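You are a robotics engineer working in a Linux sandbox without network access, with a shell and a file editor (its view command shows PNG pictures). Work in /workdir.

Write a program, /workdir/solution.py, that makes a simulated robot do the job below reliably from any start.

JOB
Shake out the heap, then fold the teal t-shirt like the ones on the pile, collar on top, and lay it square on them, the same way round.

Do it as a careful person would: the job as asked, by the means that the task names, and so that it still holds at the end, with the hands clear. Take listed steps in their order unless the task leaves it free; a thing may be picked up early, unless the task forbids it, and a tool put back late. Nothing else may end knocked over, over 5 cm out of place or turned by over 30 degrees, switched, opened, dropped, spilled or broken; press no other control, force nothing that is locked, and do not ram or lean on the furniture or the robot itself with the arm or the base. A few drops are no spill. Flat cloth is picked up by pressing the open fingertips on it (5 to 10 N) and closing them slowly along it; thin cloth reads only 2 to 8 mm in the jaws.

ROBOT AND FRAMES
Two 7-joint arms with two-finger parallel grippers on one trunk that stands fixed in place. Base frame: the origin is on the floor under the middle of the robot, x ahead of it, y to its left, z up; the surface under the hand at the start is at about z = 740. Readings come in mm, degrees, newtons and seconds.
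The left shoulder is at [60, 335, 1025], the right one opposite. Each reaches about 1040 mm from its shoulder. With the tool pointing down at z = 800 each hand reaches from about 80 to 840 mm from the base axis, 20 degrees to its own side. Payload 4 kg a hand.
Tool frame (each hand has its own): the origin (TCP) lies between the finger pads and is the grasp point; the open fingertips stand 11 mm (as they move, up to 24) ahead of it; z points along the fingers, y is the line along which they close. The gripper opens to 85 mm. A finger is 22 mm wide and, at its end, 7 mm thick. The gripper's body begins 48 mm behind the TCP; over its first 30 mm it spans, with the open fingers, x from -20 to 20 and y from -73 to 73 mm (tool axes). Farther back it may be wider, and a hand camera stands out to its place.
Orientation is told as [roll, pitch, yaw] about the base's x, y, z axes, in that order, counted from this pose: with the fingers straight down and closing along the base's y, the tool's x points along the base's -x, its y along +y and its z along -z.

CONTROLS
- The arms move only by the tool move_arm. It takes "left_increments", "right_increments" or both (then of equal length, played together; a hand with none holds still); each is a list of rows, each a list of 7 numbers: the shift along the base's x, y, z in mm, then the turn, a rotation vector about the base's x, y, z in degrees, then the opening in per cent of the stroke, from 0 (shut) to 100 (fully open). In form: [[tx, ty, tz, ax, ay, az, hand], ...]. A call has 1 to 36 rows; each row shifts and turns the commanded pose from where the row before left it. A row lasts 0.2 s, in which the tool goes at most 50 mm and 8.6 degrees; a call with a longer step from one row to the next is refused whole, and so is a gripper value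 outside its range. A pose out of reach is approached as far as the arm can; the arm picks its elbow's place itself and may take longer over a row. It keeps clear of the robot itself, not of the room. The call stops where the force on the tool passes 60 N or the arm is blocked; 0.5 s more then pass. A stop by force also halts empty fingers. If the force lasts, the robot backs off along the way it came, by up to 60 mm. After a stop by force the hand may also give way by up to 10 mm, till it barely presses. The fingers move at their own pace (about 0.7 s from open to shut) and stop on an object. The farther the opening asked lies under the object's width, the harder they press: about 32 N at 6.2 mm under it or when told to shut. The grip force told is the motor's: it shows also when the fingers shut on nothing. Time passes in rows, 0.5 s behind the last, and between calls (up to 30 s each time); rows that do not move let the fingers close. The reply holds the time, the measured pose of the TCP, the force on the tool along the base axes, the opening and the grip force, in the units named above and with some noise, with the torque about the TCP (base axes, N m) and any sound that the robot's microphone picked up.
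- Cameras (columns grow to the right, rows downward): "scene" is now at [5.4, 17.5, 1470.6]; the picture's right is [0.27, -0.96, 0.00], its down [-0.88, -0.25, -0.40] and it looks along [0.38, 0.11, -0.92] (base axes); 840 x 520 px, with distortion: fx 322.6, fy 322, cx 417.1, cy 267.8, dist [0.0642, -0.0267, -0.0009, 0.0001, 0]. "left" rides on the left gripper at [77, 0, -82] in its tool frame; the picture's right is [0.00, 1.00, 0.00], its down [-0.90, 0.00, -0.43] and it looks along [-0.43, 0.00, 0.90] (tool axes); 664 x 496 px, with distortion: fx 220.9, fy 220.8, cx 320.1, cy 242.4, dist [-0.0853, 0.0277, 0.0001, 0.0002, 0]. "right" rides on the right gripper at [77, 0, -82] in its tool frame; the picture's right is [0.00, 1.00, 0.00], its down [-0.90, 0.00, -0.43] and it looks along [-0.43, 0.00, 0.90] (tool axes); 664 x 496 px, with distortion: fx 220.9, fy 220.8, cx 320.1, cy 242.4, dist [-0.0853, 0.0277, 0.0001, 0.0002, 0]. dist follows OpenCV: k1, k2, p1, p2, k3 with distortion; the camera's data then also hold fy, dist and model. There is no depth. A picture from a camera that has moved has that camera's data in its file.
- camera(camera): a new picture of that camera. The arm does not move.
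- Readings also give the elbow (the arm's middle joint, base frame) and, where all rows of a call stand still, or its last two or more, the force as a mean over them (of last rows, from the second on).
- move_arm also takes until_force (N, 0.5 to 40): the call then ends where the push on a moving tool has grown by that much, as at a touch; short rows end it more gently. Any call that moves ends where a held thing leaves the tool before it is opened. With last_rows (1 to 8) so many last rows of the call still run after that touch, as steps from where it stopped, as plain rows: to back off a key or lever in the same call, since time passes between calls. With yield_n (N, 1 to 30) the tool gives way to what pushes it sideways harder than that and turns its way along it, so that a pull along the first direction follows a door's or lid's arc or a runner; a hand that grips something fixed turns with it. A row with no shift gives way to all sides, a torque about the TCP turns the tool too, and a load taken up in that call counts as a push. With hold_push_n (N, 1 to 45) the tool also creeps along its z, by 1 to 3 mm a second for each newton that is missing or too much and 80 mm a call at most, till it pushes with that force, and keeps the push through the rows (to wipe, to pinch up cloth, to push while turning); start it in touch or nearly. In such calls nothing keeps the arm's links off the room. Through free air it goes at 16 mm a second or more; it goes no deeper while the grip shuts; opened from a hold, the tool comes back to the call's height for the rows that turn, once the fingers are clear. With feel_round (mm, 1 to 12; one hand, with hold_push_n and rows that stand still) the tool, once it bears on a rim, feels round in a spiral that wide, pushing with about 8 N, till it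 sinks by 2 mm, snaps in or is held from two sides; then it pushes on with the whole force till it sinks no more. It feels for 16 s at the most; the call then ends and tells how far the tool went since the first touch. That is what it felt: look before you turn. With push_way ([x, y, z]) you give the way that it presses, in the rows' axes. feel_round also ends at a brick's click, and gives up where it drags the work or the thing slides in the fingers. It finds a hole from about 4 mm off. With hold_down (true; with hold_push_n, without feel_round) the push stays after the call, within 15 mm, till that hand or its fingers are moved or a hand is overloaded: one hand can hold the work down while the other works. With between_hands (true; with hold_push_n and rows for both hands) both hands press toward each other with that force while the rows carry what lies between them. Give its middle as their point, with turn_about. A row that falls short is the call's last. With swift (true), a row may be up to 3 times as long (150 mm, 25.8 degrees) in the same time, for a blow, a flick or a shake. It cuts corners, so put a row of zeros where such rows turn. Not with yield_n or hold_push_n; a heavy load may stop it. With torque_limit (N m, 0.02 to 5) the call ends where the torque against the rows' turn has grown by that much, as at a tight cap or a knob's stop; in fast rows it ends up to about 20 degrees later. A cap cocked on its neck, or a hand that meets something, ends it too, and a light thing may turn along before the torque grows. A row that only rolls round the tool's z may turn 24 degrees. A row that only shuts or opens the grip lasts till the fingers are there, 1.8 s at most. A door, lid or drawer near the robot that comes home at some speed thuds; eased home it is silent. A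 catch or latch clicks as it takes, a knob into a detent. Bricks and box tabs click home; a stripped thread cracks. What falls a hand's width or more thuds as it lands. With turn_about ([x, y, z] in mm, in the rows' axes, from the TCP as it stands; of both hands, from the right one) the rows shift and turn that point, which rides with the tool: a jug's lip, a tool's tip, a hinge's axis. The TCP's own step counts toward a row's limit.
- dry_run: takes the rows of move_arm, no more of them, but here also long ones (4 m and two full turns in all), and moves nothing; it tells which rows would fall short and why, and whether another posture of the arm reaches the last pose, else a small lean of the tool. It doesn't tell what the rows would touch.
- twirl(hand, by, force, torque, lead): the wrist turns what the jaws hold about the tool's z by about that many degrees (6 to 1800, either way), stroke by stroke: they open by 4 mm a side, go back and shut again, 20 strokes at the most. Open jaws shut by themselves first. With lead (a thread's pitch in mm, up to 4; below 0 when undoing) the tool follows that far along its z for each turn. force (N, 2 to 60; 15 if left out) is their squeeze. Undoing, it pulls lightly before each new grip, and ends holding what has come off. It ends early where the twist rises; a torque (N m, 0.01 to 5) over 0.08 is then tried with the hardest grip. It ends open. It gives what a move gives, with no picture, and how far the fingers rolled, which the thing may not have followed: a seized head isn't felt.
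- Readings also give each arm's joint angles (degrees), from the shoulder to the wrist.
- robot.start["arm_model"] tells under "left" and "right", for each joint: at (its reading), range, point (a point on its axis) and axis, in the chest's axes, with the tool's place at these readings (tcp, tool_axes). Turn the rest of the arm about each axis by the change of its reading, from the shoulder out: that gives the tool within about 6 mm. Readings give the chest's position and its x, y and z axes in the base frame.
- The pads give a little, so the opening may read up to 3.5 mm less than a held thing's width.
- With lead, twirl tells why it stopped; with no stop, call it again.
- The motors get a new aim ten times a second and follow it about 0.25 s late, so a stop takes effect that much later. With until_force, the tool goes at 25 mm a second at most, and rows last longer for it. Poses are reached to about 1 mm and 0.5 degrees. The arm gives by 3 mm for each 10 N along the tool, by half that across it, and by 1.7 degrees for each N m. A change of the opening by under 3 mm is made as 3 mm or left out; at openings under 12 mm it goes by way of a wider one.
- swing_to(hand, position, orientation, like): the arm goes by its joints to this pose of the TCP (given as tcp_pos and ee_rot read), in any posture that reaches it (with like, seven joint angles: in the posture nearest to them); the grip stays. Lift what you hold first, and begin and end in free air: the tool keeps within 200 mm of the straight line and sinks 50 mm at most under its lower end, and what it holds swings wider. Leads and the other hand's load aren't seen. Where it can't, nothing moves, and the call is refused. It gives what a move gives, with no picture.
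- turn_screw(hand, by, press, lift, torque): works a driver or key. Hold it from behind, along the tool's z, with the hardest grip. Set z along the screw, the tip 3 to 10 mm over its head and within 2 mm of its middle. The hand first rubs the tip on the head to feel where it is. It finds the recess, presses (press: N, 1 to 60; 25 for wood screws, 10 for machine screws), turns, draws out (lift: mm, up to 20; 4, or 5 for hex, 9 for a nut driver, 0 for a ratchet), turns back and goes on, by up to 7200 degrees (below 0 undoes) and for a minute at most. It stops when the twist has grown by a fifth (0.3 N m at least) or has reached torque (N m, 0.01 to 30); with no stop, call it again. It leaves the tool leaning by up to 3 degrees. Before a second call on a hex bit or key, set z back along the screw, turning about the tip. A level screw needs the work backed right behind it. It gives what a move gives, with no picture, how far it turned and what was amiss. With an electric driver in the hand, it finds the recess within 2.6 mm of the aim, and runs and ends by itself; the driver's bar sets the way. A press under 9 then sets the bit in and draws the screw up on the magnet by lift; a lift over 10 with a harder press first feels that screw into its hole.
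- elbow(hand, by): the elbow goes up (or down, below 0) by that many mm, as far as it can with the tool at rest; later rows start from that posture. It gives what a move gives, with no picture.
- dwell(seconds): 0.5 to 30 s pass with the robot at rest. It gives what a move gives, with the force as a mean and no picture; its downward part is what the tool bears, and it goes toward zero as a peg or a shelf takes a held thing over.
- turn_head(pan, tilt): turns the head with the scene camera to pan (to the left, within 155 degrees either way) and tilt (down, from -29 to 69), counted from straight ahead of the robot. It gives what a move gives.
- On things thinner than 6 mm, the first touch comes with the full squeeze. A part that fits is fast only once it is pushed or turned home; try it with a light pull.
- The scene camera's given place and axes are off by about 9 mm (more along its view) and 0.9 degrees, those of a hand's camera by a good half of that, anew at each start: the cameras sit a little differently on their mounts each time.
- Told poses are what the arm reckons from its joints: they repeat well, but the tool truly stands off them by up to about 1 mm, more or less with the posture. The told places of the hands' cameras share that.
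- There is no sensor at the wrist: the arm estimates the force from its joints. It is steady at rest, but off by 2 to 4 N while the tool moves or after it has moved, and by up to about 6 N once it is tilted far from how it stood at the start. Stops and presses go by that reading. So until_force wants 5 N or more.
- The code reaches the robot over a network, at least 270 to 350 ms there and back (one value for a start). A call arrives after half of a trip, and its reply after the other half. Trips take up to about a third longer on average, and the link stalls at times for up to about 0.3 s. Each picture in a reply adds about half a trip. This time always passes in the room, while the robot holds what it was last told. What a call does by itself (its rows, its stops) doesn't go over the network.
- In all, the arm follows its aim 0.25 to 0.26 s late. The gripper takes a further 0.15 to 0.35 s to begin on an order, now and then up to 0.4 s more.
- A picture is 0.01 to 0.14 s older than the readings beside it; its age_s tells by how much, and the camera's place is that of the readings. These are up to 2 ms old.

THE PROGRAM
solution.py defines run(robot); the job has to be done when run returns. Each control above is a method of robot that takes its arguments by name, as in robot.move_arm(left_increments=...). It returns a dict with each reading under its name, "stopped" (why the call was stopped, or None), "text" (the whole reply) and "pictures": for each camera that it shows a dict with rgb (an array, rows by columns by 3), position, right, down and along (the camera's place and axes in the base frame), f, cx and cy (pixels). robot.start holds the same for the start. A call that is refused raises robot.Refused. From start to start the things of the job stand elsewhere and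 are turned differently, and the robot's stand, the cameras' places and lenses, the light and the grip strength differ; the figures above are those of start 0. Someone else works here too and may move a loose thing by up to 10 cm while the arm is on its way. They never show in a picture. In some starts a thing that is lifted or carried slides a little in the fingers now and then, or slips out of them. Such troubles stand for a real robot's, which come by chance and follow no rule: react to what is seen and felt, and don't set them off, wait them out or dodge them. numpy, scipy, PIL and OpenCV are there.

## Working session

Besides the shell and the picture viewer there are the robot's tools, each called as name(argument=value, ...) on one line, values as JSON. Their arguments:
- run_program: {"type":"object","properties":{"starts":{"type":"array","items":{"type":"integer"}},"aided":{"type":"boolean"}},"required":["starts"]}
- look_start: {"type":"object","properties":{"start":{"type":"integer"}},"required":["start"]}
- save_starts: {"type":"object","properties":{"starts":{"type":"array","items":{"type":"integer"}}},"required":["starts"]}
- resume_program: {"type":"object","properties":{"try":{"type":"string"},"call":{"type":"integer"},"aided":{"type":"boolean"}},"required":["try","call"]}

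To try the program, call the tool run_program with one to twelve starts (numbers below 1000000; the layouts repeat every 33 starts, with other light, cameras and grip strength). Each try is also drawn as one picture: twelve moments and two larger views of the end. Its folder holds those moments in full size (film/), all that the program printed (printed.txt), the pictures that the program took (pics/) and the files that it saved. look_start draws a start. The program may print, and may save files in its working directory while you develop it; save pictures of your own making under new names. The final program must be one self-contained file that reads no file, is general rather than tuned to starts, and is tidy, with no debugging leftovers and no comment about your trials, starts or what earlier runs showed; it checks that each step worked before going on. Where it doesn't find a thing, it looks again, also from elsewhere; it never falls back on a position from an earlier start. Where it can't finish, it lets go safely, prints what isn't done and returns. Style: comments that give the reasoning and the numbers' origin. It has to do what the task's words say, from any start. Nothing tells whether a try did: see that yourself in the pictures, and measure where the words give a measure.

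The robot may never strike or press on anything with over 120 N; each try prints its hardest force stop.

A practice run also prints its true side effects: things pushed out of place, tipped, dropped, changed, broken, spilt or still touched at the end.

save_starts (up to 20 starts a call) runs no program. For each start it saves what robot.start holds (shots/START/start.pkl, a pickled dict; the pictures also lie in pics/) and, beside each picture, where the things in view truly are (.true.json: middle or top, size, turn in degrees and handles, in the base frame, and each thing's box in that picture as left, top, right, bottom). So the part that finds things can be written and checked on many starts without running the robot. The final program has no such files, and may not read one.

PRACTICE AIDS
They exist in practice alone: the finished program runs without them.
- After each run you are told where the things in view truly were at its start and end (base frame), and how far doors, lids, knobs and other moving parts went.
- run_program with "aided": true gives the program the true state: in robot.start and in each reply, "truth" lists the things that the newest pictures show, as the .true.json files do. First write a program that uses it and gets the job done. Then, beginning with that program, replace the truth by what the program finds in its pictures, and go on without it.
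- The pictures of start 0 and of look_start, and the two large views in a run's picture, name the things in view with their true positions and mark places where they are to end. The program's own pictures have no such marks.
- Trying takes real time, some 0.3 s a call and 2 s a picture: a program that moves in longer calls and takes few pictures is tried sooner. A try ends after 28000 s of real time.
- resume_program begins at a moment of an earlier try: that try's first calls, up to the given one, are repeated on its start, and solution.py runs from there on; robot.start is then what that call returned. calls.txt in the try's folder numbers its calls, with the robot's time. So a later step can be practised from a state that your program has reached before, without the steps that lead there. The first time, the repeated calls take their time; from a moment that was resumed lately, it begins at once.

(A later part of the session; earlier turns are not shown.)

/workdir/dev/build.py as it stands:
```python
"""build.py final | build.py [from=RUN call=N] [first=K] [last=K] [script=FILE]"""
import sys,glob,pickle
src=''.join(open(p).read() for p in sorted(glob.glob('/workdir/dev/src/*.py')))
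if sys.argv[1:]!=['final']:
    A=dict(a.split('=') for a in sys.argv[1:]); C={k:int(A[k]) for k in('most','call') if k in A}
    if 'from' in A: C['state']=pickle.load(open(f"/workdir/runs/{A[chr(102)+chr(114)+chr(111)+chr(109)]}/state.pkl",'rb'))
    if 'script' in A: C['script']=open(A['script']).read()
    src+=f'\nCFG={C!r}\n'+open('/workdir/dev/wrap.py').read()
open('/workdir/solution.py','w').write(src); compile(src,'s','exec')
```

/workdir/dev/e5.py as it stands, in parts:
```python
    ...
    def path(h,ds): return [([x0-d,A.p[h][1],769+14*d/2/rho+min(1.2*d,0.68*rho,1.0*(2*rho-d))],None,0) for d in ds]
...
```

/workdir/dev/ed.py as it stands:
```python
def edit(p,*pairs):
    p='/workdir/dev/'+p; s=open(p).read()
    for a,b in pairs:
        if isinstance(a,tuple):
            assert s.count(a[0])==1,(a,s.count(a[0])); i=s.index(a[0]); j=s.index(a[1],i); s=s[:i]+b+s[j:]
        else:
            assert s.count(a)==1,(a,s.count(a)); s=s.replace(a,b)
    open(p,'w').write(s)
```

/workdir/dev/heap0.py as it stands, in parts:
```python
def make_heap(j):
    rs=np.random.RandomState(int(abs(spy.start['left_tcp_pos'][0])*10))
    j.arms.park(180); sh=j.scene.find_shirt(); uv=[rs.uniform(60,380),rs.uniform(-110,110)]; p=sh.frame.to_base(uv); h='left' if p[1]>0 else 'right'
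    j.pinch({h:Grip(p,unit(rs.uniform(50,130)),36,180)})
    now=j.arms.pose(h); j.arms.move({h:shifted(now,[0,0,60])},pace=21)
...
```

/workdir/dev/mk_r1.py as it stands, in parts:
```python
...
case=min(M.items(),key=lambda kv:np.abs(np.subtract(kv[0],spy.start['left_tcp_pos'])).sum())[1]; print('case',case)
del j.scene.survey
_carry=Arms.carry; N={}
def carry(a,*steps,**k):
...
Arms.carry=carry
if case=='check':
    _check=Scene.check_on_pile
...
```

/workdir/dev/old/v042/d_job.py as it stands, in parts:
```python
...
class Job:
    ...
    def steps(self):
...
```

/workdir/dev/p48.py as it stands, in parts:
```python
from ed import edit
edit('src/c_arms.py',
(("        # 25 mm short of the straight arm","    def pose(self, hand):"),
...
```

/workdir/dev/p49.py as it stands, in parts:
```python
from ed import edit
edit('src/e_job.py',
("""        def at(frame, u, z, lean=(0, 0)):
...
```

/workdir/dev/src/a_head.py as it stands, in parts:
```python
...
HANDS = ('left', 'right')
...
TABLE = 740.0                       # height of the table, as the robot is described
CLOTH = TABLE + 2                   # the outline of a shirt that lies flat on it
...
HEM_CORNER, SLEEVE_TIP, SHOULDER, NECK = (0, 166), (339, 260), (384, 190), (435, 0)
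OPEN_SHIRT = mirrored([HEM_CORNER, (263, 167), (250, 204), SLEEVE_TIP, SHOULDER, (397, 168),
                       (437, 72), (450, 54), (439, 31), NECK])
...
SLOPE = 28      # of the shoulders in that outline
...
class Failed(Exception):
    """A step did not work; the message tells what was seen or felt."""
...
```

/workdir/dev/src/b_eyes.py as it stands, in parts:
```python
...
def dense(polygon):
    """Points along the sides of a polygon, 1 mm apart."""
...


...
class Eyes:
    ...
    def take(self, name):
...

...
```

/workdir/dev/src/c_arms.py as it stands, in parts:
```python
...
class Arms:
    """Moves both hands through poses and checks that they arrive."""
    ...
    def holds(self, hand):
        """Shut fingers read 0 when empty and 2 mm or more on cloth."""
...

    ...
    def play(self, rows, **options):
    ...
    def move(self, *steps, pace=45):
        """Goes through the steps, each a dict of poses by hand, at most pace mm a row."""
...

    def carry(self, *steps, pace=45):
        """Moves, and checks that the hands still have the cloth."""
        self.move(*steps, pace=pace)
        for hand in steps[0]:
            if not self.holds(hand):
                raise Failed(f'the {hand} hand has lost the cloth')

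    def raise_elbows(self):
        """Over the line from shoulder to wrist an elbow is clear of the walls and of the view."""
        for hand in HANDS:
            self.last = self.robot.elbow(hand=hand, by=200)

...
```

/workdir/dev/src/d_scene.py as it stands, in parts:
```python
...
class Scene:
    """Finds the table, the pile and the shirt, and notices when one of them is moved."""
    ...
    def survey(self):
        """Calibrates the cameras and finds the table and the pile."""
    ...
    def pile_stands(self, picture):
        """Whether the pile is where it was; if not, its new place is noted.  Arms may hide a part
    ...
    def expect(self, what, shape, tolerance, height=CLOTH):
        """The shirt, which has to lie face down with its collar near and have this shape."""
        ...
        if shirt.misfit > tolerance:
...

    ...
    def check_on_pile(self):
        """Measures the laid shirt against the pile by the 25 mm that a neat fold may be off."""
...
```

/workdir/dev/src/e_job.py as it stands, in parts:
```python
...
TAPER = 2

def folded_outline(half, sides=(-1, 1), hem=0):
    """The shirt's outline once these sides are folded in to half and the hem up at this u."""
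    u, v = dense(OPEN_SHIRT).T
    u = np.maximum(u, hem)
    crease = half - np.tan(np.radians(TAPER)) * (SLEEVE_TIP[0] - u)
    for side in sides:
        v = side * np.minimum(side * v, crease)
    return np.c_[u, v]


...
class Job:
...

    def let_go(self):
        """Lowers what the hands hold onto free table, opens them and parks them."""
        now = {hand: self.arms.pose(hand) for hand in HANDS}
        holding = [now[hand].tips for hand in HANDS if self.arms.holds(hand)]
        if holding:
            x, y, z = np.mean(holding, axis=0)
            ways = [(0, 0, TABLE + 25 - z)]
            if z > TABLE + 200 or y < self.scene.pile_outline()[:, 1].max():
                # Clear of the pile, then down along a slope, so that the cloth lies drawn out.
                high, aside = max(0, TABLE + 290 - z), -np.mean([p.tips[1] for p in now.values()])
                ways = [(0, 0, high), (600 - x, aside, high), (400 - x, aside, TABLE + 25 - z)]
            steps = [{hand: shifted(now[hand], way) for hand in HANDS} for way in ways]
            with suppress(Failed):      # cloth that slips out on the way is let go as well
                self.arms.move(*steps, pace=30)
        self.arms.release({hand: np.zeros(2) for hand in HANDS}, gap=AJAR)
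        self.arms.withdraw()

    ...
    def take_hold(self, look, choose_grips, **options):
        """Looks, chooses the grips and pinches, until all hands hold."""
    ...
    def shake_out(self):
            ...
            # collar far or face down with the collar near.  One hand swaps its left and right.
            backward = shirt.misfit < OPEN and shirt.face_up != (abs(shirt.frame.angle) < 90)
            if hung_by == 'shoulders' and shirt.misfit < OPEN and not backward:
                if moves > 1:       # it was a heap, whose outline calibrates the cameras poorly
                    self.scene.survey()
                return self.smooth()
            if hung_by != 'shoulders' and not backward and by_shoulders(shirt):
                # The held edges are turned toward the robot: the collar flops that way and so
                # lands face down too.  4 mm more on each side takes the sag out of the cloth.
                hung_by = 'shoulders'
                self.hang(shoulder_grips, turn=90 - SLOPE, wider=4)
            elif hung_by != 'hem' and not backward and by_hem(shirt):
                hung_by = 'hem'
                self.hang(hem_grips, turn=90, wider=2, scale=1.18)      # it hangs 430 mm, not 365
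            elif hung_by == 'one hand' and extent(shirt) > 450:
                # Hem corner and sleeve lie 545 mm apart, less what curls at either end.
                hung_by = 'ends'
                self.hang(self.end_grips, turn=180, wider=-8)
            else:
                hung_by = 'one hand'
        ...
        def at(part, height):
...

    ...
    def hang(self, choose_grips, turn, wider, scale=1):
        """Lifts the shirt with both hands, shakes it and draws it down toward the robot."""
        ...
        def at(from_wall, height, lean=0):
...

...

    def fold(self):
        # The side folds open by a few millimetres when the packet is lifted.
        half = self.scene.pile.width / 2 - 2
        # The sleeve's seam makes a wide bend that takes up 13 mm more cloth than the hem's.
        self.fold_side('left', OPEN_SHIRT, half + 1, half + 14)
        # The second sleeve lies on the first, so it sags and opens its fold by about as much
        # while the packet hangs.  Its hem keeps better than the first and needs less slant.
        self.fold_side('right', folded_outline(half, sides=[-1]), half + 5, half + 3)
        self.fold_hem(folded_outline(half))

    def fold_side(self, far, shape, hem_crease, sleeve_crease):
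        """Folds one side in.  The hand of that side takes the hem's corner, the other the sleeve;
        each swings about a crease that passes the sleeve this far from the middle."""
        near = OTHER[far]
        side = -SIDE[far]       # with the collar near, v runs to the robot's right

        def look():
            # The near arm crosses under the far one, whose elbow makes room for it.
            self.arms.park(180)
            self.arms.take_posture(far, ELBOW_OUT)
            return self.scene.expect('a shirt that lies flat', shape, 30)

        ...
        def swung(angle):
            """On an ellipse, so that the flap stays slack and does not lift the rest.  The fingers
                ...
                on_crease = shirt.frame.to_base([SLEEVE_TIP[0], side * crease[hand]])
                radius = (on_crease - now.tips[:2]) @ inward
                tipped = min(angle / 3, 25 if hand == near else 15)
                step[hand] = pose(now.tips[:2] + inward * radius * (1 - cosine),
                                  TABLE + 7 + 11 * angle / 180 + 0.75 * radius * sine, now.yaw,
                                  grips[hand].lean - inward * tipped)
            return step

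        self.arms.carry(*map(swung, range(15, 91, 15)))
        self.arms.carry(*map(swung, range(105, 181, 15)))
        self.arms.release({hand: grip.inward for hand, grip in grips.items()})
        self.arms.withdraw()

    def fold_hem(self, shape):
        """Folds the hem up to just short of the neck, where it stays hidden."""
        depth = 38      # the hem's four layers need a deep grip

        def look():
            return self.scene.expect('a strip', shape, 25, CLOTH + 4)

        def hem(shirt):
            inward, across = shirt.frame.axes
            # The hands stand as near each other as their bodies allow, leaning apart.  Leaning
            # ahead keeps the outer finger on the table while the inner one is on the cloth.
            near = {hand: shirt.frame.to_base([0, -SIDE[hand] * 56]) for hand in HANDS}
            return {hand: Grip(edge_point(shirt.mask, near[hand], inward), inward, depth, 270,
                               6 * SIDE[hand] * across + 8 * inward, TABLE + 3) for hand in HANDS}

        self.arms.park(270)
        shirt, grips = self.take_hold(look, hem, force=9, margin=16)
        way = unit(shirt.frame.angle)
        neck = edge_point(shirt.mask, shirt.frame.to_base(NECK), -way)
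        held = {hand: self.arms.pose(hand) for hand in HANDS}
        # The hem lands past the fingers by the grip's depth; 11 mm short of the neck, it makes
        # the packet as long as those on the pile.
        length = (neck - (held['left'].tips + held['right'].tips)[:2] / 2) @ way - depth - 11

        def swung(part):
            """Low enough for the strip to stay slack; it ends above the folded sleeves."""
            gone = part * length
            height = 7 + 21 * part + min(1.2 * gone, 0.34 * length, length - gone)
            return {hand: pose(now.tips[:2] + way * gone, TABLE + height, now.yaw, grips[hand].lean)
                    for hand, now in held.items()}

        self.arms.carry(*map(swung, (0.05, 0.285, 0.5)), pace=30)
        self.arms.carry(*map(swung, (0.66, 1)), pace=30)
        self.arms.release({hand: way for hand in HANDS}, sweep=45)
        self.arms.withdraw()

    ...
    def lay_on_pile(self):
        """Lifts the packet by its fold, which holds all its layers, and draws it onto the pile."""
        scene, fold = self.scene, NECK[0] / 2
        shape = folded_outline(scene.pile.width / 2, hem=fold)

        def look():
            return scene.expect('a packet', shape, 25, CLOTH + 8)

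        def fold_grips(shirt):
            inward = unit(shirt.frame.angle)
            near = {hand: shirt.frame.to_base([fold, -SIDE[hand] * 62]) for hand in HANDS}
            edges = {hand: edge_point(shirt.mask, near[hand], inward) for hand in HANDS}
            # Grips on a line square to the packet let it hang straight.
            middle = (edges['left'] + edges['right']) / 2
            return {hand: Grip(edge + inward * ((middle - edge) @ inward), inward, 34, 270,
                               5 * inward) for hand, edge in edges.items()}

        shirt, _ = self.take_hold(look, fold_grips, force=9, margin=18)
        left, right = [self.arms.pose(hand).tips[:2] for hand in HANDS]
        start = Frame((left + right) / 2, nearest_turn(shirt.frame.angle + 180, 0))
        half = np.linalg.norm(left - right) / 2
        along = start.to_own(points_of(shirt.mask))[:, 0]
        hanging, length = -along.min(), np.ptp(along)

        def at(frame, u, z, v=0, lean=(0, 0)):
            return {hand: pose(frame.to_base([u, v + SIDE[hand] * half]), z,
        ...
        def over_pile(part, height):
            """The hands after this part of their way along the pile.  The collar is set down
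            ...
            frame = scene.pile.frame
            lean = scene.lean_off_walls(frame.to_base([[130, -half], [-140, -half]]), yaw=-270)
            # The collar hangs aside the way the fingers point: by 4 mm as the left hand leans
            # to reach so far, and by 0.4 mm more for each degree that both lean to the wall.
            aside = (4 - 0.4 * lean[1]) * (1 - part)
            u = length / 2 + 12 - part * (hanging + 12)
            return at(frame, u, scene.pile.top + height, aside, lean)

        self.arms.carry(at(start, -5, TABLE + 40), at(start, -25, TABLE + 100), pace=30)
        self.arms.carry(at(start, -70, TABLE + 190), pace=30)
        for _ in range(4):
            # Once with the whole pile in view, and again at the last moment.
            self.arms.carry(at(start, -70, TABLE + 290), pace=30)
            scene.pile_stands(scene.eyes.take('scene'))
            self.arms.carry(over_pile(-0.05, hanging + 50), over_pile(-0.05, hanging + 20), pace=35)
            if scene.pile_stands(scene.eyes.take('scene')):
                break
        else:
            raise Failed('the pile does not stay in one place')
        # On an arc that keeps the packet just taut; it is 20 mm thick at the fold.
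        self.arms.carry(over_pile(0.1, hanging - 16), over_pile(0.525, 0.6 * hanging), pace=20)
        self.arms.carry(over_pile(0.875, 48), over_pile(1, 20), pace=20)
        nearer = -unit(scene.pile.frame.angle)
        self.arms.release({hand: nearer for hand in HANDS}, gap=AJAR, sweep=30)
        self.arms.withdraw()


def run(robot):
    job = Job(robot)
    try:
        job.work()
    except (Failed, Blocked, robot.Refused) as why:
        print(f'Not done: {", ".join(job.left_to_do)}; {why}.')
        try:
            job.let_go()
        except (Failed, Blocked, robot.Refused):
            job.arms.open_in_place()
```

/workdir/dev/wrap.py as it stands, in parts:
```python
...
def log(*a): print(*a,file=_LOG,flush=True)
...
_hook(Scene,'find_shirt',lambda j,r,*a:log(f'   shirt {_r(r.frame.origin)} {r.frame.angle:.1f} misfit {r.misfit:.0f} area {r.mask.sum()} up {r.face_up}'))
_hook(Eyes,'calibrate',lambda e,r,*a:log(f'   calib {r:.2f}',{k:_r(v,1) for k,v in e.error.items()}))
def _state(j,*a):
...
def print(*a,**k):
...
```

```bash
cd /workdir/dev; cat > /tmp/e2.py <<'EOF'
import sys; sys.path.insert(0,'/workdir/dev')
from ed import edit
edit('src/c_arms.py',
(('    def carry(self','    def raise_elbows'),'''    def carry(self, *steps, pace=45, way_down=()):
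        """Moves, and checks that the hands still have the cloth.  If one has lost it, the other
        lays it down through the steps of way_down."""
        try:
            self.move(*steps, pace=pace)
            for hand in steps[0]:
                if not self.holds(hand):
                    raise Failed(f'the {hand} hand has lost the cloth')
        except Failed:
            if way_down:
                self.move(*way_down, pace=pace)
            raise

'''))
edit('src/e_job.py',
(('def folded_outline','    def let_go'),'''def folded_outline(half, folds):
    """The shirt's outline after so many folds: left side and right side in to half, hem up."""
    u, v = dense(OPEN_SHIRT).T
    if folds == 3:
        u = np.maximum(u, NECK[0] / 2)
    crease = half - np.tan(np.radians(TAPER)) * (SLEEVE_TIP[0] - u)
    for side in (-1, 1)[:folds]:
        v = side * np.minimum(side * v, crease)
    return np.c_[u, v]


# ------------------------------------------------------------------ the job

STEPS = ('shaking out', 'folding the left side', 'folding the right side', 'folding the hem',
         'laying on the pile')
# After so many folds: what the shirt is called, and how high its outline lies.
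FOLDED = (('a shirt that lies flat', CLOTH), ('a shirt with one side folded in', CLOTH),
          ('a strip', CLOTH + 4), ('a packet', CLOTH + 8))


class Job:
    def __init__(self, robot):
        self.arms = Arms(robot)
        self.scene = Scene(robot, self.arms)
        self.step = 0       # the one of STEPS that is under way

    def work(self):
        """Whatever goes amiss, the shirt is let go and the job taken up from how it then lies."""
        self.scene.survey()
        actions = (self.shake_out, self.fold_left, self.fold_right, self.fold_hem, self.lay_on_pile)
        blocked_before = False
        for rounds_left in reversed(range(8)):
            try:
                for self.step in range(self.step, len(STEPS)):
                    actions[self.step]()
                off = self.scene.check_on_pile()
                print(f'The shirt lies folded on the pile, within {off:.0f} mm of edges and size.')
                return
            except (Failed, Blocked) as why:
                if not rounds_left or (blocked_before and isinstance(why, Blocked)):
                    raise
                blocked_before |= isinstance(why, Blocked)
                self.let_go()
                self.step = self.step_shown()
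                print(f'As {why}, going on with {STEPS[self.step]}.')

    def step_shown(self):
        """A flap that slips mostly falls back or into place, and the outline tells which.  A shirt
        that shows neither is shaken out afresh."""
        if self.step:
            for folds in range(self.step - 1, min(self.step + 1, len(FOLDED))):
                with suppress(Failed):
                    if not self.folded(folds, 20).face_up:
                        return folds + 1
        return 0

    @property
    def half(self):
        """Half the width to fold to.  The side folds open a little when the packet is lifted."""
        return self.scene.pile.width / 2 - 2

    def folded(self, folds, tolerance):
        """The shirt, which has to show so many folds."""
        what, height = FOLDED[folds]
        return self.scene.expect(what, folded_outline(self.half, folds), tolerance, height)

'''),
('''4 mm more on each side takes the sag out of the cloth.
                hung_by = 'shoulders'
                self.hang(shoulder_grips, turn=90 - SLOPE, wider=4)
''','''4 mm more on each side takes the sag out of flat cloth;
                # shoulders that come out of a heap lie gathered by another 10.
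                hung_by = 'shoulders'
                self.hang(shoulder_grips, turn=90 - SLOPE, wider=4 if shirt.misfit < 15 else 14)
'''),
(('    def fold(self):','        """Folds one side in.'),'''    def fold_left(self):
        # The sleeve's seam makes a wide bend that takes up 13 mm more cloth than the hem's.
        self.fold_side('left', self.half + 1, self.half + 14)

    def fold_right(self):
        # The second sleeve lies on the first, so it sags and opens its fold by about as much
        # while the packet hangs.  Its hem keeps better than the first and needs less slant.
        self.fold_side('right', self.half + 5, self.half + 3)

    def fold_side(self, far, hem_crease, sleeve_crease):
'''),
("return self.scene.expect('a shirt that lies flat', shape, 30)","return self.folded(0 if far == 'left' else 1, 30)"),
('''        self.arms.carry(*map(swung, range(15, 91, 15)))
        self.arms.carry(*map(swung, range(105, 181, 15)))
''','''        self.arms.carry(*map(swung, range(15, 91, 15)), way_down=[swung(30), swung(0)])
        self.arms.carry(*map(swung, range(105, 181, 15)), way_down=[swung(150), swung(180)])
'''),
('def fold_hem(self, shape):','def fold_hem(self):'),
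('''        def look():
            return self.scene.expect('a strip', shape, 25, CLOTH + 4)

''',''),
('self.take_hold(look, hem, force=9, margin=16)','self.take_hold(lambda: self.folded(2, 25), hem, force=9, margin=16)'),
('''        self.arms.carry(*map(swung, (0.05, 0.285, 0.5)), pace=30)
        self.arms.carry(*map(swung, (0.66, 1)), pace=30)
''','''        self.arms.carry(*map(swung, (0.05, 0.285, 0.5)), pace=30, way_down=[swung(0.05), swung(0)])
        self.arms.carry(*map(swung, (0.66, 1)), pace=30, way_down=[swung(1)])
'''),
('''        shape = folded_outline(scene.pile.width / 2, hem=fold)

        def look():
            return scene.expect('a packet', shape, 25, CLOTH + 8)
''',''),
('self.take_hold(look, fold_grips, force=9, margin=18)','self.take_hold(lambda: self.folded(3, 25), fold_grips, force=9, margin=18)'),
(('        self.arms.carry(at(start, -5, TABLE + 40)','        nearer = -unit'),'''        lift = [at(start, u, TABLE + z) for u, z in ((-5, 40), (-25, 100), (-70, 190), (-70, 290))]
        back = [*lift[::-1], at(start, 0, TABLE + 15)]
        self.arms.carry(*lift[:2], pace=30, way_down=back[3:])
        self.arms.carry(lift[2], pace=30, way_down=back[2:])
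        for _ in range(4):
            # Once with the whole pile in view, and again at the last moment.
            self.arms.carry(lift[3], pace=30, way_down=back)
            scene.pile_stands(scene.eyes.take('scene'))
            self.arms.carry(over_pile(-0.05, hanging + 50), over_pile(-0.05, hanging + 20),
                            pace=35, way_down=back)
            if scene.pile_stands(scene.eyes.take('scene')):
                break
        else:
            raise Failed('the pile does not stay in one place')
        # On an arc that keeps the packet just taut; it is 20 mm thick at the fold.
        self.arms.carry(over_pile(0.1, hanging - 16), over_pile(0.525, 0.6 * hanging), pace=20)
        self.arms.carry(over_pile(0.875, 48), over_pile(1, 20), pace=20)
'''),
('''", ".join(job.left_to_do)''','''", ".join(STEPS[job.step:])'''),
)
EOF
python3 /tmp/e2.py; awk 'length>100{print FILENAME": "FNR}' src/*.py; sed -n '/def lay_on_pile/,$p' src/e_job.py
```

```text
    def lay_on_pile(self):
        """Lifts the packet by its fold, which holds all its layers, and draws it onto the pile."""
        scene, fold = self.scene, NECK[0] / 2

        def fold_grips(shirt):
            inward = unit(shirt.frame.angle)
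            near = {hand: shirt.frame.to_base([fold, -SIDE[hand] * 62]) for hand in HANDS}
            edges = {hand: edge_point(shirt.mask, near[hand], inward) for hand in HANDS}
            # Grips on a line square to the packet let it hang straight.
            middle = (edges['left'] + edges['right']) / 2
            return {hand: Grip(edge + inward * ((middle - edge) @ inward), inward, 34, 270,
                               5 * inward) for hand, edge in edges.items()}

        shirt, _ = self.take_hold(lambda: self.folded(3, 25), fold_grips, force=9, margin=18)
        left, right = [self.arms.pose(hand).tips[:2] for hand in HANDS]
        start = Frame((left + right) / 2, nearest_turn(shirt.frame.angle + 180, 0))
        half = np.linalg.norm(left - right) / 2
        along = start.to_own(points_of(shirt.mask))[:, 0]
        hanging, length = -along.min(), np.ptp(along)

        def at(frame, u, z, v=0, lean=(0, 0)):
            return {hand: pose(frame.to_base([u, v + SIDE[hand] * half]), z,
                               frame.angle + SIDE[hand] * 270, lean) for hand in HANDS}

        def over_pile(part, height):
            """The hands after this part of their way along the pile.  The collar is set down
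            12 mm too far and drawn home, so that it trails and does not curl under."""
            frame = scene.pile.frame
            lean = scene.lean_off_walls(frame.to_base([[130, -half], [-140, -half]]), yaw=-270)
            # The collar hangs aside the way the fingers point: by 4 mm as the left hand leans
            # to reach so far, and by 0.4 mm more for each degree that both lean to the wall.
            aside = (4 - 0.4 * lean[1]) * (1 - part)
            u = length / 2 + 12 - part * (hanging + 12)
            return at(frame, u, scene.pile.top + height, aside, lean)

        lift = [at(start, u, TABLE + z) for u, z in ((-5, 40), (-25, 100), (-70, 190), (-70, 290))]
        back = [*lift[::-1], at(start, 0, TABLE + 15)]
        self.arms.carry(*lift[:2], pace=30, way_down=back[3:])
        self.arms.carry(lift[2], pace=30, way_down=back[2:])
        for _ in range(4):
            # Once with the whole pile in view, and again at the last moment.
            self.arms.carry(lift[3], pace=30, way_down=back)
            scene.pile_stands(scene.eyes.take('scene'))
            self.arms.carry(over_pile(-0.05, hanging + 50), over_pile(-0.05, hanging + 20),
                            pace=35, way_down=back)
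            if scene.pile_stands(scene.eyes.take('scene')):
                break
        else:
            raise Failed('the pile does not stay in one place')
        # On an arc that keeps the packet just taut; it is 20 mm thick at the fold.
        self.arms.carry(over_pile(0.1, hanging - 16), over_pile(0.525, 0.6 * hanging), pace=20)
        self.arms.carry(over_pile(0.875, 48), over_pile(1, 20), pace=20)
        nearer = -unit(scene.pile.frame.angle)
        self.arms.release({hand: nearer for hand in HANDS}, gap=AJAR, sweep=30)
        self.arms.withdraw()


def run(robot):
    job = Job(robot)
    try:
        job.work()
    except (Failed, Blocked, robot.Refused) as why:
        print(f'Not done: {", ".join(STEPS[job.step:])}; {why}.')
        try:
            job.let_go()
        except (Failed, Blocked, robot.Refused):
            job.arms.open_in_place()
```

```bash
cd /workdir/dev; python3 - <<'EOF'
s=open('mk_r1.py').read()
i=s.index('_carry=Arms.carry'); j=s.index("if case=='check'")
s=s[:i]+'''_move=Arms.move; N={}
def move(a,*steps,**k):
    if _sys._getframe(1).f_code.co_name=='carry' and case.count(':')==3:
        name=_sys._getframe(2).f_code.co_name; N[name]=N.get(name,0)+1
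        st,n,part,hand=case.split(':')
        if st==name and int(n)==N[name]:
            _move(a,*steps[:int(part)],**k)
            log('== slip'); hs=HANDS if hand=='both' else [hand]
            a.play({h:[[0]*6+[50]]*6 for h in hs}); a.play({h:[[0,0,10,0,0,0,50]]*2+[[0]*6+[0]]*6 for h in hs})
            raise Failed('a slip was forced')
    _move(a,*steps,**k)
Arms.move=move
'''+s[j:]
open('mk_r1.py','w').write(s)
w=open('wrap.py').read().replace("calib {r:.2f}","calib {r}")
open('wrap.py','w').write(w)
EOF
python3 mk_r1.py 110=fold_side:1:3:left 111=fold_side:1:5:right 112=fold_side:2:2:left 113=fold_side:3:4:left 114=fold_side:4:2:right 115=fold_hem:1:2:left 116=fold_hem:2:1:right 117=lay_on_pile:1:2:left 118=lay_on_pile:3:1:right 119=heap && python3 build.py script=r1.py most=330
```

```text
(no output)
```

run_program(starts=[110,111,112,113,114,115,116,117,118,119])

```text
start 110: the program ran to its end; ended at 383 s after 216 calls; force stops 0; side effects: none; picture: runs/060_start110/film.png
truly, at the start (base frame, mm): teal t-shirt middle [492.0, -19.0, 742.0], its own corners (two of the hem, then the upper outer ends) [[281.0, 173.0, 742.0], [243.0, -158.0, 742.0], [577.0, -282.0, 743.0], [635.0, 219.0, 743.0]], the middle of its top edge [694.0, -42.0, 742.0], 100% lying open; folded pink t-shirt middle [565.0, -429.0, 771.0], turned -89.0 degrees; folded yellow t-shirt middle [564.0, -438.0, 750.0], turned -92.0 degrees
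truly, at the end (base frame, mm): teal t-shirt middle [561.0, -429.0, 795.0], its own corners (two of the hem, then the upper outer ends) [[629.0, -410.0, 786.0], [638.0, -455.0, 787.0], [628.0, -374.0, 788.0], [613.0, -474.0, 803.0]], the middle of its top edge [682.0, -425.0, 780.0], 28% lying open; folded pink t-shirt middle [565.0, -429.0, 771.0], turned -89.0 degrees; folded yellow t-shirt middle [564.0, -438.0, 750.0], turned -92.0 degrees
case fold_side:1:3:left
As a slip was forced, going on with folding the left side.
The shirt lies folded on the pile, within 11 mm of edges and size.

start 111: the program ran to its end; ended at 654 s after 331 calls; force stops 0; side effects: none; picture: runs/060_start111/film.png
truly, at the start (base frame, mm): teal t-shirt middle [494.0, -1.0, 742.0], its own corners (two of the hem, then the upper outer ends) [[294.0, 202.0, 742.0], [238.0, -126.0, 742.0], [565.0, -269.0, 743.0], [650.0, 228.0, 743.0]], the middle of its top edge [694.0, -35.0, 742.0], 100% lying open; folded pink t-shirt middle [463.0, -443.0, 771.0], turned -88.0 degrees; folded yellow t-shirt middle [462.0, -451.0, 750.0], turned -91.0 degrees
truly, at the end (base frame, mm): teal t-shirt middle [509.0, 87.0, 756.0], its own corners (two of the hem, then the upper outer ends) [[415.0, -111.0, 742.0], [544.0, 10.0, 744.0], [632.0, 133.0, 741.0], [505.0, 56.0, 741.0]], the middle of its top edge [555.0, 221.0, 744.0], 40% lying open; folded pink t-shirt middle [463.0, -443.0, 771.0], turned -88.0 degrees; folded yellow t-shirt middle [462.0, -451.0, 750.0], turned -91.0 degrees
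case fold_side:1:5:right
As a slip was forced, going on with shaking out.
Not done: Enough()

start 112: the program ran to its end; ended at 337 s after 193 calls; force stops 0; side effects: none; picture: runs/060_start112/film.png
truly, at the start (base frame, mm): teal t-shirt middle [485.0, 73.0, 742.0], its own corners (two of the hem, then the upper outer ends) [[249.0, 232.0, 742.0], [259.0, -100.0, 742.0], [608.0, -176.0, 743.0], [592.0, 329.0, 743.0]], the middle of its top edge [688.0, 79.0, 742.0], 100% lying open; folded pink t-shirt middle [451.0, -366.0, 771.0], turned -87.0 degrees; folded yellow t-shirt middle [451.0, -373.0, 750.0], turned -90.0 degrees
truly, at the end (base frame, mm): teal t-shirt middle [443.0, -368.0, 794.0], its own corners (two of the hem, then the upper outer ends) [[516.0, -330.0, 799.0], [523.0, -382.0, 790.0], [483.0, -295.0, 800.0], [485.0, -415.0, 802.0]], the middle of its top edge [559.0, -378.0, 783.0], 27% lying open; folded pink t-shirt middle [451.0, -366.0, 771.0], turned -87.0 degrees; folded yellow t-shirt middle [451.0, -373.0, 750.0], turned -90.0 degrees
case fold_side:2:2:left
As a slip was forced, going on with folding the right side.
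The shirt lies folded on the pile, within 7 mm of edges and size.

start 113: the program ran to its end; ended at 351 s after 200 calls; force stops 0; side effects: none; picture: runs/060_start113/film.png
truly, at the start (base frame, mm): teal t-shirt middle [466.0, 17.0, 742.0], its own corners (two of the hem, then the upper outer ends) [[228.0, 174.0, 742.0], [241.0, -158.0, 742.0], [591.0, -230.0, 743.0], [571.0, 274.0, 743.0]], the middle of its top edge [669.0, 25.0, 742.0], 100% lying open; folded pink t-shirt middle [497.0, -425.0, 771.0], turned -96.0 degrees; folded yellow t-shirt middle [494.0, -438.0, 750.0], turned -99.0 degrees
truly, at the end (base frame, mm): teal t-shirt middle [489.0, -429.0, 796.0], its own corners (two of the hem, then the upper outer ends) [[567.0, -424.0, 790.0], [571.0, -468.0, 789.0], [551.0, -395.0, 793.0], [527.0, -480.0, 807.0]], the middle of its top edge [600.0, -447.0, 783.0], 27% lying open; folded pink t-shirt middle [497.0, -425.0, 771.0], turned -96.0 degrees; folded yellow t-shirt middle [494.0, -438.0, 750.0], turned -99.0 degrees
case fold_side:3:4:left
As a slip was forced, going on with folding the right side.
The shirt lies folded on the pile, within 10 mm of edges and size.

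start 114: the program ran to its end; ended at 353 s after 195 calls; force stops 0; side effects: none; picture: runs/060_start114/film.png
truly, at the start (base frame, mm): teal t-shirt middle [475.0, 13.0, 742.0], its own corners (two of the hem, then the upper outer ends) [[257.0, 197.0, 742.0], [231.0, -135.0, 742.0], [570.0, -247.0, 743.0], [609.0, 256.0, 743.0]], the middle of its top edge [677.0, -2.0, 742.0], 100% lying open; folded pink t-shirt middle [378.0, -373.0, 771.0], turned -97.0 degrees; folded yellow t-shirt middle [376.0, -387.0, 750.0], turned -100.0 degrees
truly, at the end (base frame, mm): teal t-shirt middle [368.0, -371.0, 794.0], its own corners (two of the hem, then the upper outer ends) [[457.0, -358.0, 794.0], [464.0, -420.0, 788.0], [421.0, -320.0, 798.0], [400.0, -422.0, 797.0]], the middle of its top edge [479.0, -383.0, 783.0], 27% lying open; folded pink t-shirt middle [378.0, -373.0, 771.0], turned -97.0 degrees; folded yellow t-shirt middle [376.0, -387.0, 750.0], turned -100.0 degrees
case fold_side:4:2:right
As a slip was forced, going on with folding the hem.
The shirt lies folded on the pile, within 7 mm of edges and size.

start 115: the program ran to its end; ended at 659 s after 331 calls; force stops 0; side effects: kid tee is still touched; picture: runs/060_start115/film.png
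truly, at the start (base frame, mm): teal t-shirt middle [493.0, 55.0, 742.0], its own corners (two of the hem, then the upper outer ends) [[293.0, 258.0, 742.0], [237.0, -71.0, 742.0], [564.0, -213.0, 743.0], [648.0, 285.0, 742.0]], the middle of its top edge [693.0, 21.0, 742.0], 100% lying open; folded pink t-shirt middle [470.0, -341.0, 771.0], turned -99.0 degrees; folded yellow t-shirt middle [467.0, -355.0, 750.0], turned -102.0 degrees
truly, at the end (base frame, mm): teal t-shirt middle [543.0, 107.0, 755.0], its own corners (two of the hem, then the upper outer ends) [[513.0, 206.0, 765.0], [711.0, 235.0, 745.0], [643.0, 279.0, 741.0], [366.0, -92.0, 752.0]], the middle of its top edge [494.0, 114.0, 742.0], 43% lying open; folded pink t-shirt middle [470.0, -341.0, 771.0], turned -99.0 degrees; folded yellow t-shirt middle [467.0, -355.0, 750.0], turned -102.0 degrees
case fold_hem:1:2:left
As a slip was forced, going on with shaking out.
The shirt was moved or the fingers missed it; looking again.
Not done: Enough()

start 116: the program ran to its end; ended at 323 s after 177 calls; force stops 0; side effects: none; picture: runs/060_start116/film.png
truly, at the start (base frame, mm): teal t-shirt middle [505.0, 1.0, 742.0], its own corners (two of the hem, then the upper outer ends) [[288.0, 186.0, 742.0], [261.0, -146.0, 742.0], [599.0, -259.0, 743.0], [640.0, 244.0, 743.0]], the middle of its top edge [707.0, -15.0, 742.0], 100% lying open; folded pink t-shirt middle [515.0, -390.0, 771.0], turned -79.0 degrees; folded yellow t-shirt middle [517.0, -392.0, 750.0], turned -82.0 degrees
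truly, at the end (base frame, mm): teal t-shirt middle [511.0, -395.0, 796.0], its own corners (two of the hem, then the upper outer ends) [[574.0, -353.0, 786.0], [557.0, -405.0, 787.0], [563.0, -328.0, 792.0], [582.0, -430.0, 790.0]], the middle of its top edge [636.0, -375.0, 771.0], 29% lying open; folded pink t-shirt middle [515.0, -390.0, 771.0], turned -79.0 degrees; folded yellow t-shirt middle [517.0, -392.0, 750.0], turned -82.0 degrees
case fold_hem:2:1:right
As a slip was forced, going on with laying on the pile.
The shirt lies folded on the pile, within 24 mm of edges and size.

start 117: the program ran to its end; ended at 343 s after 191 calls; force stops 0; side effects: none; picture: runs/060_start117/film.png
truly, at the start (base frame, mm): teal t-shirt middle [491.0, -68.0, 742.0], its own corners (two of the hem, then the upper outer ends) [[248.0, 82.0, 742.0], [272.0, -250.0, 742.0], [624.0, -311.0, 743.0], [588.0, 192.0, 743.0]], the middle of its top edge [693.0, -53.0, 742.0], 100% lying open; folded pink t-shirt middle [362.0, -480.0, 771.0], turned -88.0 degrees; folded yellow t-shirt middle [361.0, -488.0, 750.0], turned -91.0 degrees
truly, at the end (base frame, mm): teal t-shirt middle [347.0, -479.0, 797.0], its own corners (two of the hem, then the upper outer ends) [[437.0, -458.0, 790.0], [427.0, -504.0, 788.0], [401.0, -414.0, 800.0], [385.0, -528.0, 804.0]], the middle of its top edge [459.0, -467.0, 783.0], 25% lying open; folded pink t-shirt middle [361.0, -480.0, 771.0], turned -88.0 degrees; potato middle [400.0, 620.0, 1076.0], turned 8.0 degrees
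case lay_on_pile:1:2:left
As a slip was forced, going on with laying on the pile.
The shirt lies folded on the pile, within 13 mm of edges and size.

start 118: the program ran to its end; ended at 636 s after 331 calls; force stops 0; side effects: none; picture: runs/060_start118/film.png
truly, at the start (base frame, mm): teal t-shirt middle [485.0, 48.0, 742.0], its own corners (two of the hem, then the upper outer ends) [[280.0, 247.0, 742.0], [232.0, -83.0, 742.0], [562.0, -218.0, 743.0], [635.0, 281.0, 743.0]], the middle of its top edge [686.0, 18.0, 742.0], 100% lying open; folded pink t-shirt middle [400.0, -415.0, 771.0], turned -94.0 degrees; folded yellow t-shirt middle [398.0, -427.0, 750.0], turned -96.0 degrees
truly, at the end (base frame, mm): teal t-shirt middle [491.0, 41.0, 756.0], its own corners (two of the hem, then the upper outer ends) [[588.0, 165.0, 743.0], [625.0, 98.0, 747.0], [442.0, 91.0, 765.0], [398.0, 14.0, 741.0]], the middle of its top edge [406.0, -55.0, 762.0], 40% lying open; folded pink t-shirt middle [400.0, -415.0, 771.0], turned -94.0 degrees; folded yellow t-shirt middle [398.0, -427.0, 750.0], turned -96.0 degrees
case lay_on_pile:3:1:right
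As a slip was forced, going on with shaking out.
The shirt was moved or the fingers missed it; looking again.
As the cloth has slipped out of the fingers, going on with shaking out.
The shirt was moved or the fingers missed it; looking again.
The shirt was moved or the fingers missed it; looking again.
Not done: Enough()

start 119: the program ran to its end; ended at 211 s after 134 calls; force stops 0; side effects: none; picture: runs/060_start119/film.png
truly, at the start (base frame, mm): teal t-shirt middle [487.0, 12.0, 742.0], its own corners (two of the hem, then the upper outer ends) [[256.0, 179.0, 742.0], [255.0, -154.0, 742.0], [601.0, -241.0, 743.0], [602.0, 264.0, 743.0]], the middle of its top edge [690.0, 12.0, 742.0], 100% lying open; folded pink t-shirt middle [457.0, -395.0, 771.0], turned -109.0 degrees; folded yellow t-shirt middle [452.0, -400.0, 750.0], turned -112.0 degrees
truly, at the end (base frame, mm): teal t-shirt middle [506.0, 22.0, 770.0], its own corners (two of the hem, then the upper outer ends) [[432.0, 41.0, 741.0], [449.0, 29.0, 755.0], [466.0, 11.0, 741.0], [477.0, 89.0, 741.0]], the middle of its top edge [538.0, -75.0, 742.0], 18% lying open; folded pink t-shirt middle [457.0, -395.0, 771.0], turned -109.0 degrees; folded yellow t-shirt middle [452.0, -400.0, 750.0], turned -112.0 degrees
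case heap
Not done: Failed('what is pink on the table does not look like a folded shirt')
```

```bash
cd /workdir/dev; grep -E "calib|pile |!!|Failed" ../runs/060_start119/log.txt | cut -c1-260; grep -A3 "== slip" ../runs/060_start11[158]/log.txt | cut -c1-200 | head -20;  python3 sq.py 060_start111:1:20 060_start115:3:30 060_start118:4:30 060_start116:4:30 060_start117:4:30
```

```text
   calib True {'left': [-0.2, -4.7, -3.0, -0.4, -0.0, -0.4], 'right': [0.4, -8.2, 6.8, -0.3, 0.8, 0.1], 'scene': [5.3, 21.0, 13.4, 0.1, -1.0, 0.0]}
#26 0s 44r camera take<sight<find_pile scene 
#27 54s 47r move_arm move<over<find_pile   
#28 0s 48r camera take<over<find_pile right 
pile [458, -396] a-18.1 top776 w179 table [201, 825, 456, -586] 
!! case heap
   calib False {'left': [0.0, 0.0, 0.0, 0.0, 0.0, 0.0], 'right': [0.0, 0.0, 0.0, 0.0, 0.0, 0.0], 'scene': [0.0, 0.0, 0.0, 0.0, 0.0, 0.0]}
   calib False {'left': [0.0, 0.0, 0.0, 0.0, 0.0, 0.0], 'right': [0.0, 0.0, 0.0, 0.0, 0.0, 0.0], 'scene': [0.0, 0.0, 0.0, 0.0, 0.0, 0.0]}
   calib False {'left': [0.0, 0.0, 0.0, 0.0, 0.0, 0.0], 'right': [0.0, 0.0, 0.0, 0.0, 0.0, 0.0], 'scene': [0.0, 0.0, 0.0, 0.0, 0.0, 0.0]}
#116 0s 292r camera take<sight<find_pile scene 
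#118 0s 296r camera take<over<find_pile right 
#122 0s 304r camera take<sight<find_pile scene 
#124 0s 309r camera take<over<find_pile right 
#128 0s 319r camera take<sight<find_pile scene 
#130 0s 324r camera take<over<find_pile right 
!! Not done: Failed('what is pink on the table does not look like a folded shirt')
    raise Failed('what is pink on the table does not look like a folded shirt')
<run_path>.Failed: what is pink on the table does not look like a folded shirt
../runs/060_start111/log.txt:== slip
../runs/060_start111/log.txt-#96 172s 553r move_arm move<carry<fold_side   
../runs/060_start111/log.txt-    r p[346, 122, 860] r[-25, 0, 179] f[1, 0, 2] gap42.4 gf0 j[40, 33, -12, 107, -23, 23, -30] el[241, -187, 1377]
../runs/060_start111/log.txt-#97 176s 571r move_arm move<carry<fold_side   
--
../runs/060_start115/log.txt:== slip
../runs/060_start115/log.txt-#155 287s 859r move_arm move<carry<fold_hem   
../runs/060_start115/log.txt-    l p[556, 129, 886] r[-8, -6, -89] f[0, -1, 0] gap42.8 gf0 j[10, 44, -14, 74, 1, 69, -111] el[347, 286, 1330]
../runs/060_start115/log.txt-#156 291s 884r move_arm move<carry<fold_hem   
--
../runs/060_start118/log.txt:== slip
../runs/060_start118/log.txt-#154 278s 810r move_arm move<carry<lay_on_pile   
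../runs/060_start118/log.txt-    r p[376, -64, 1052] r[0, 0, 91] f[0, -1, 1] gap42.5 gf0 j[42, 14, 3, 89, -1, 77, -128] el[142, -263, 1432]
../runs/060_start118/log.txt-#155 281s 829r move_arm move<carry<lay_on_pile   
```

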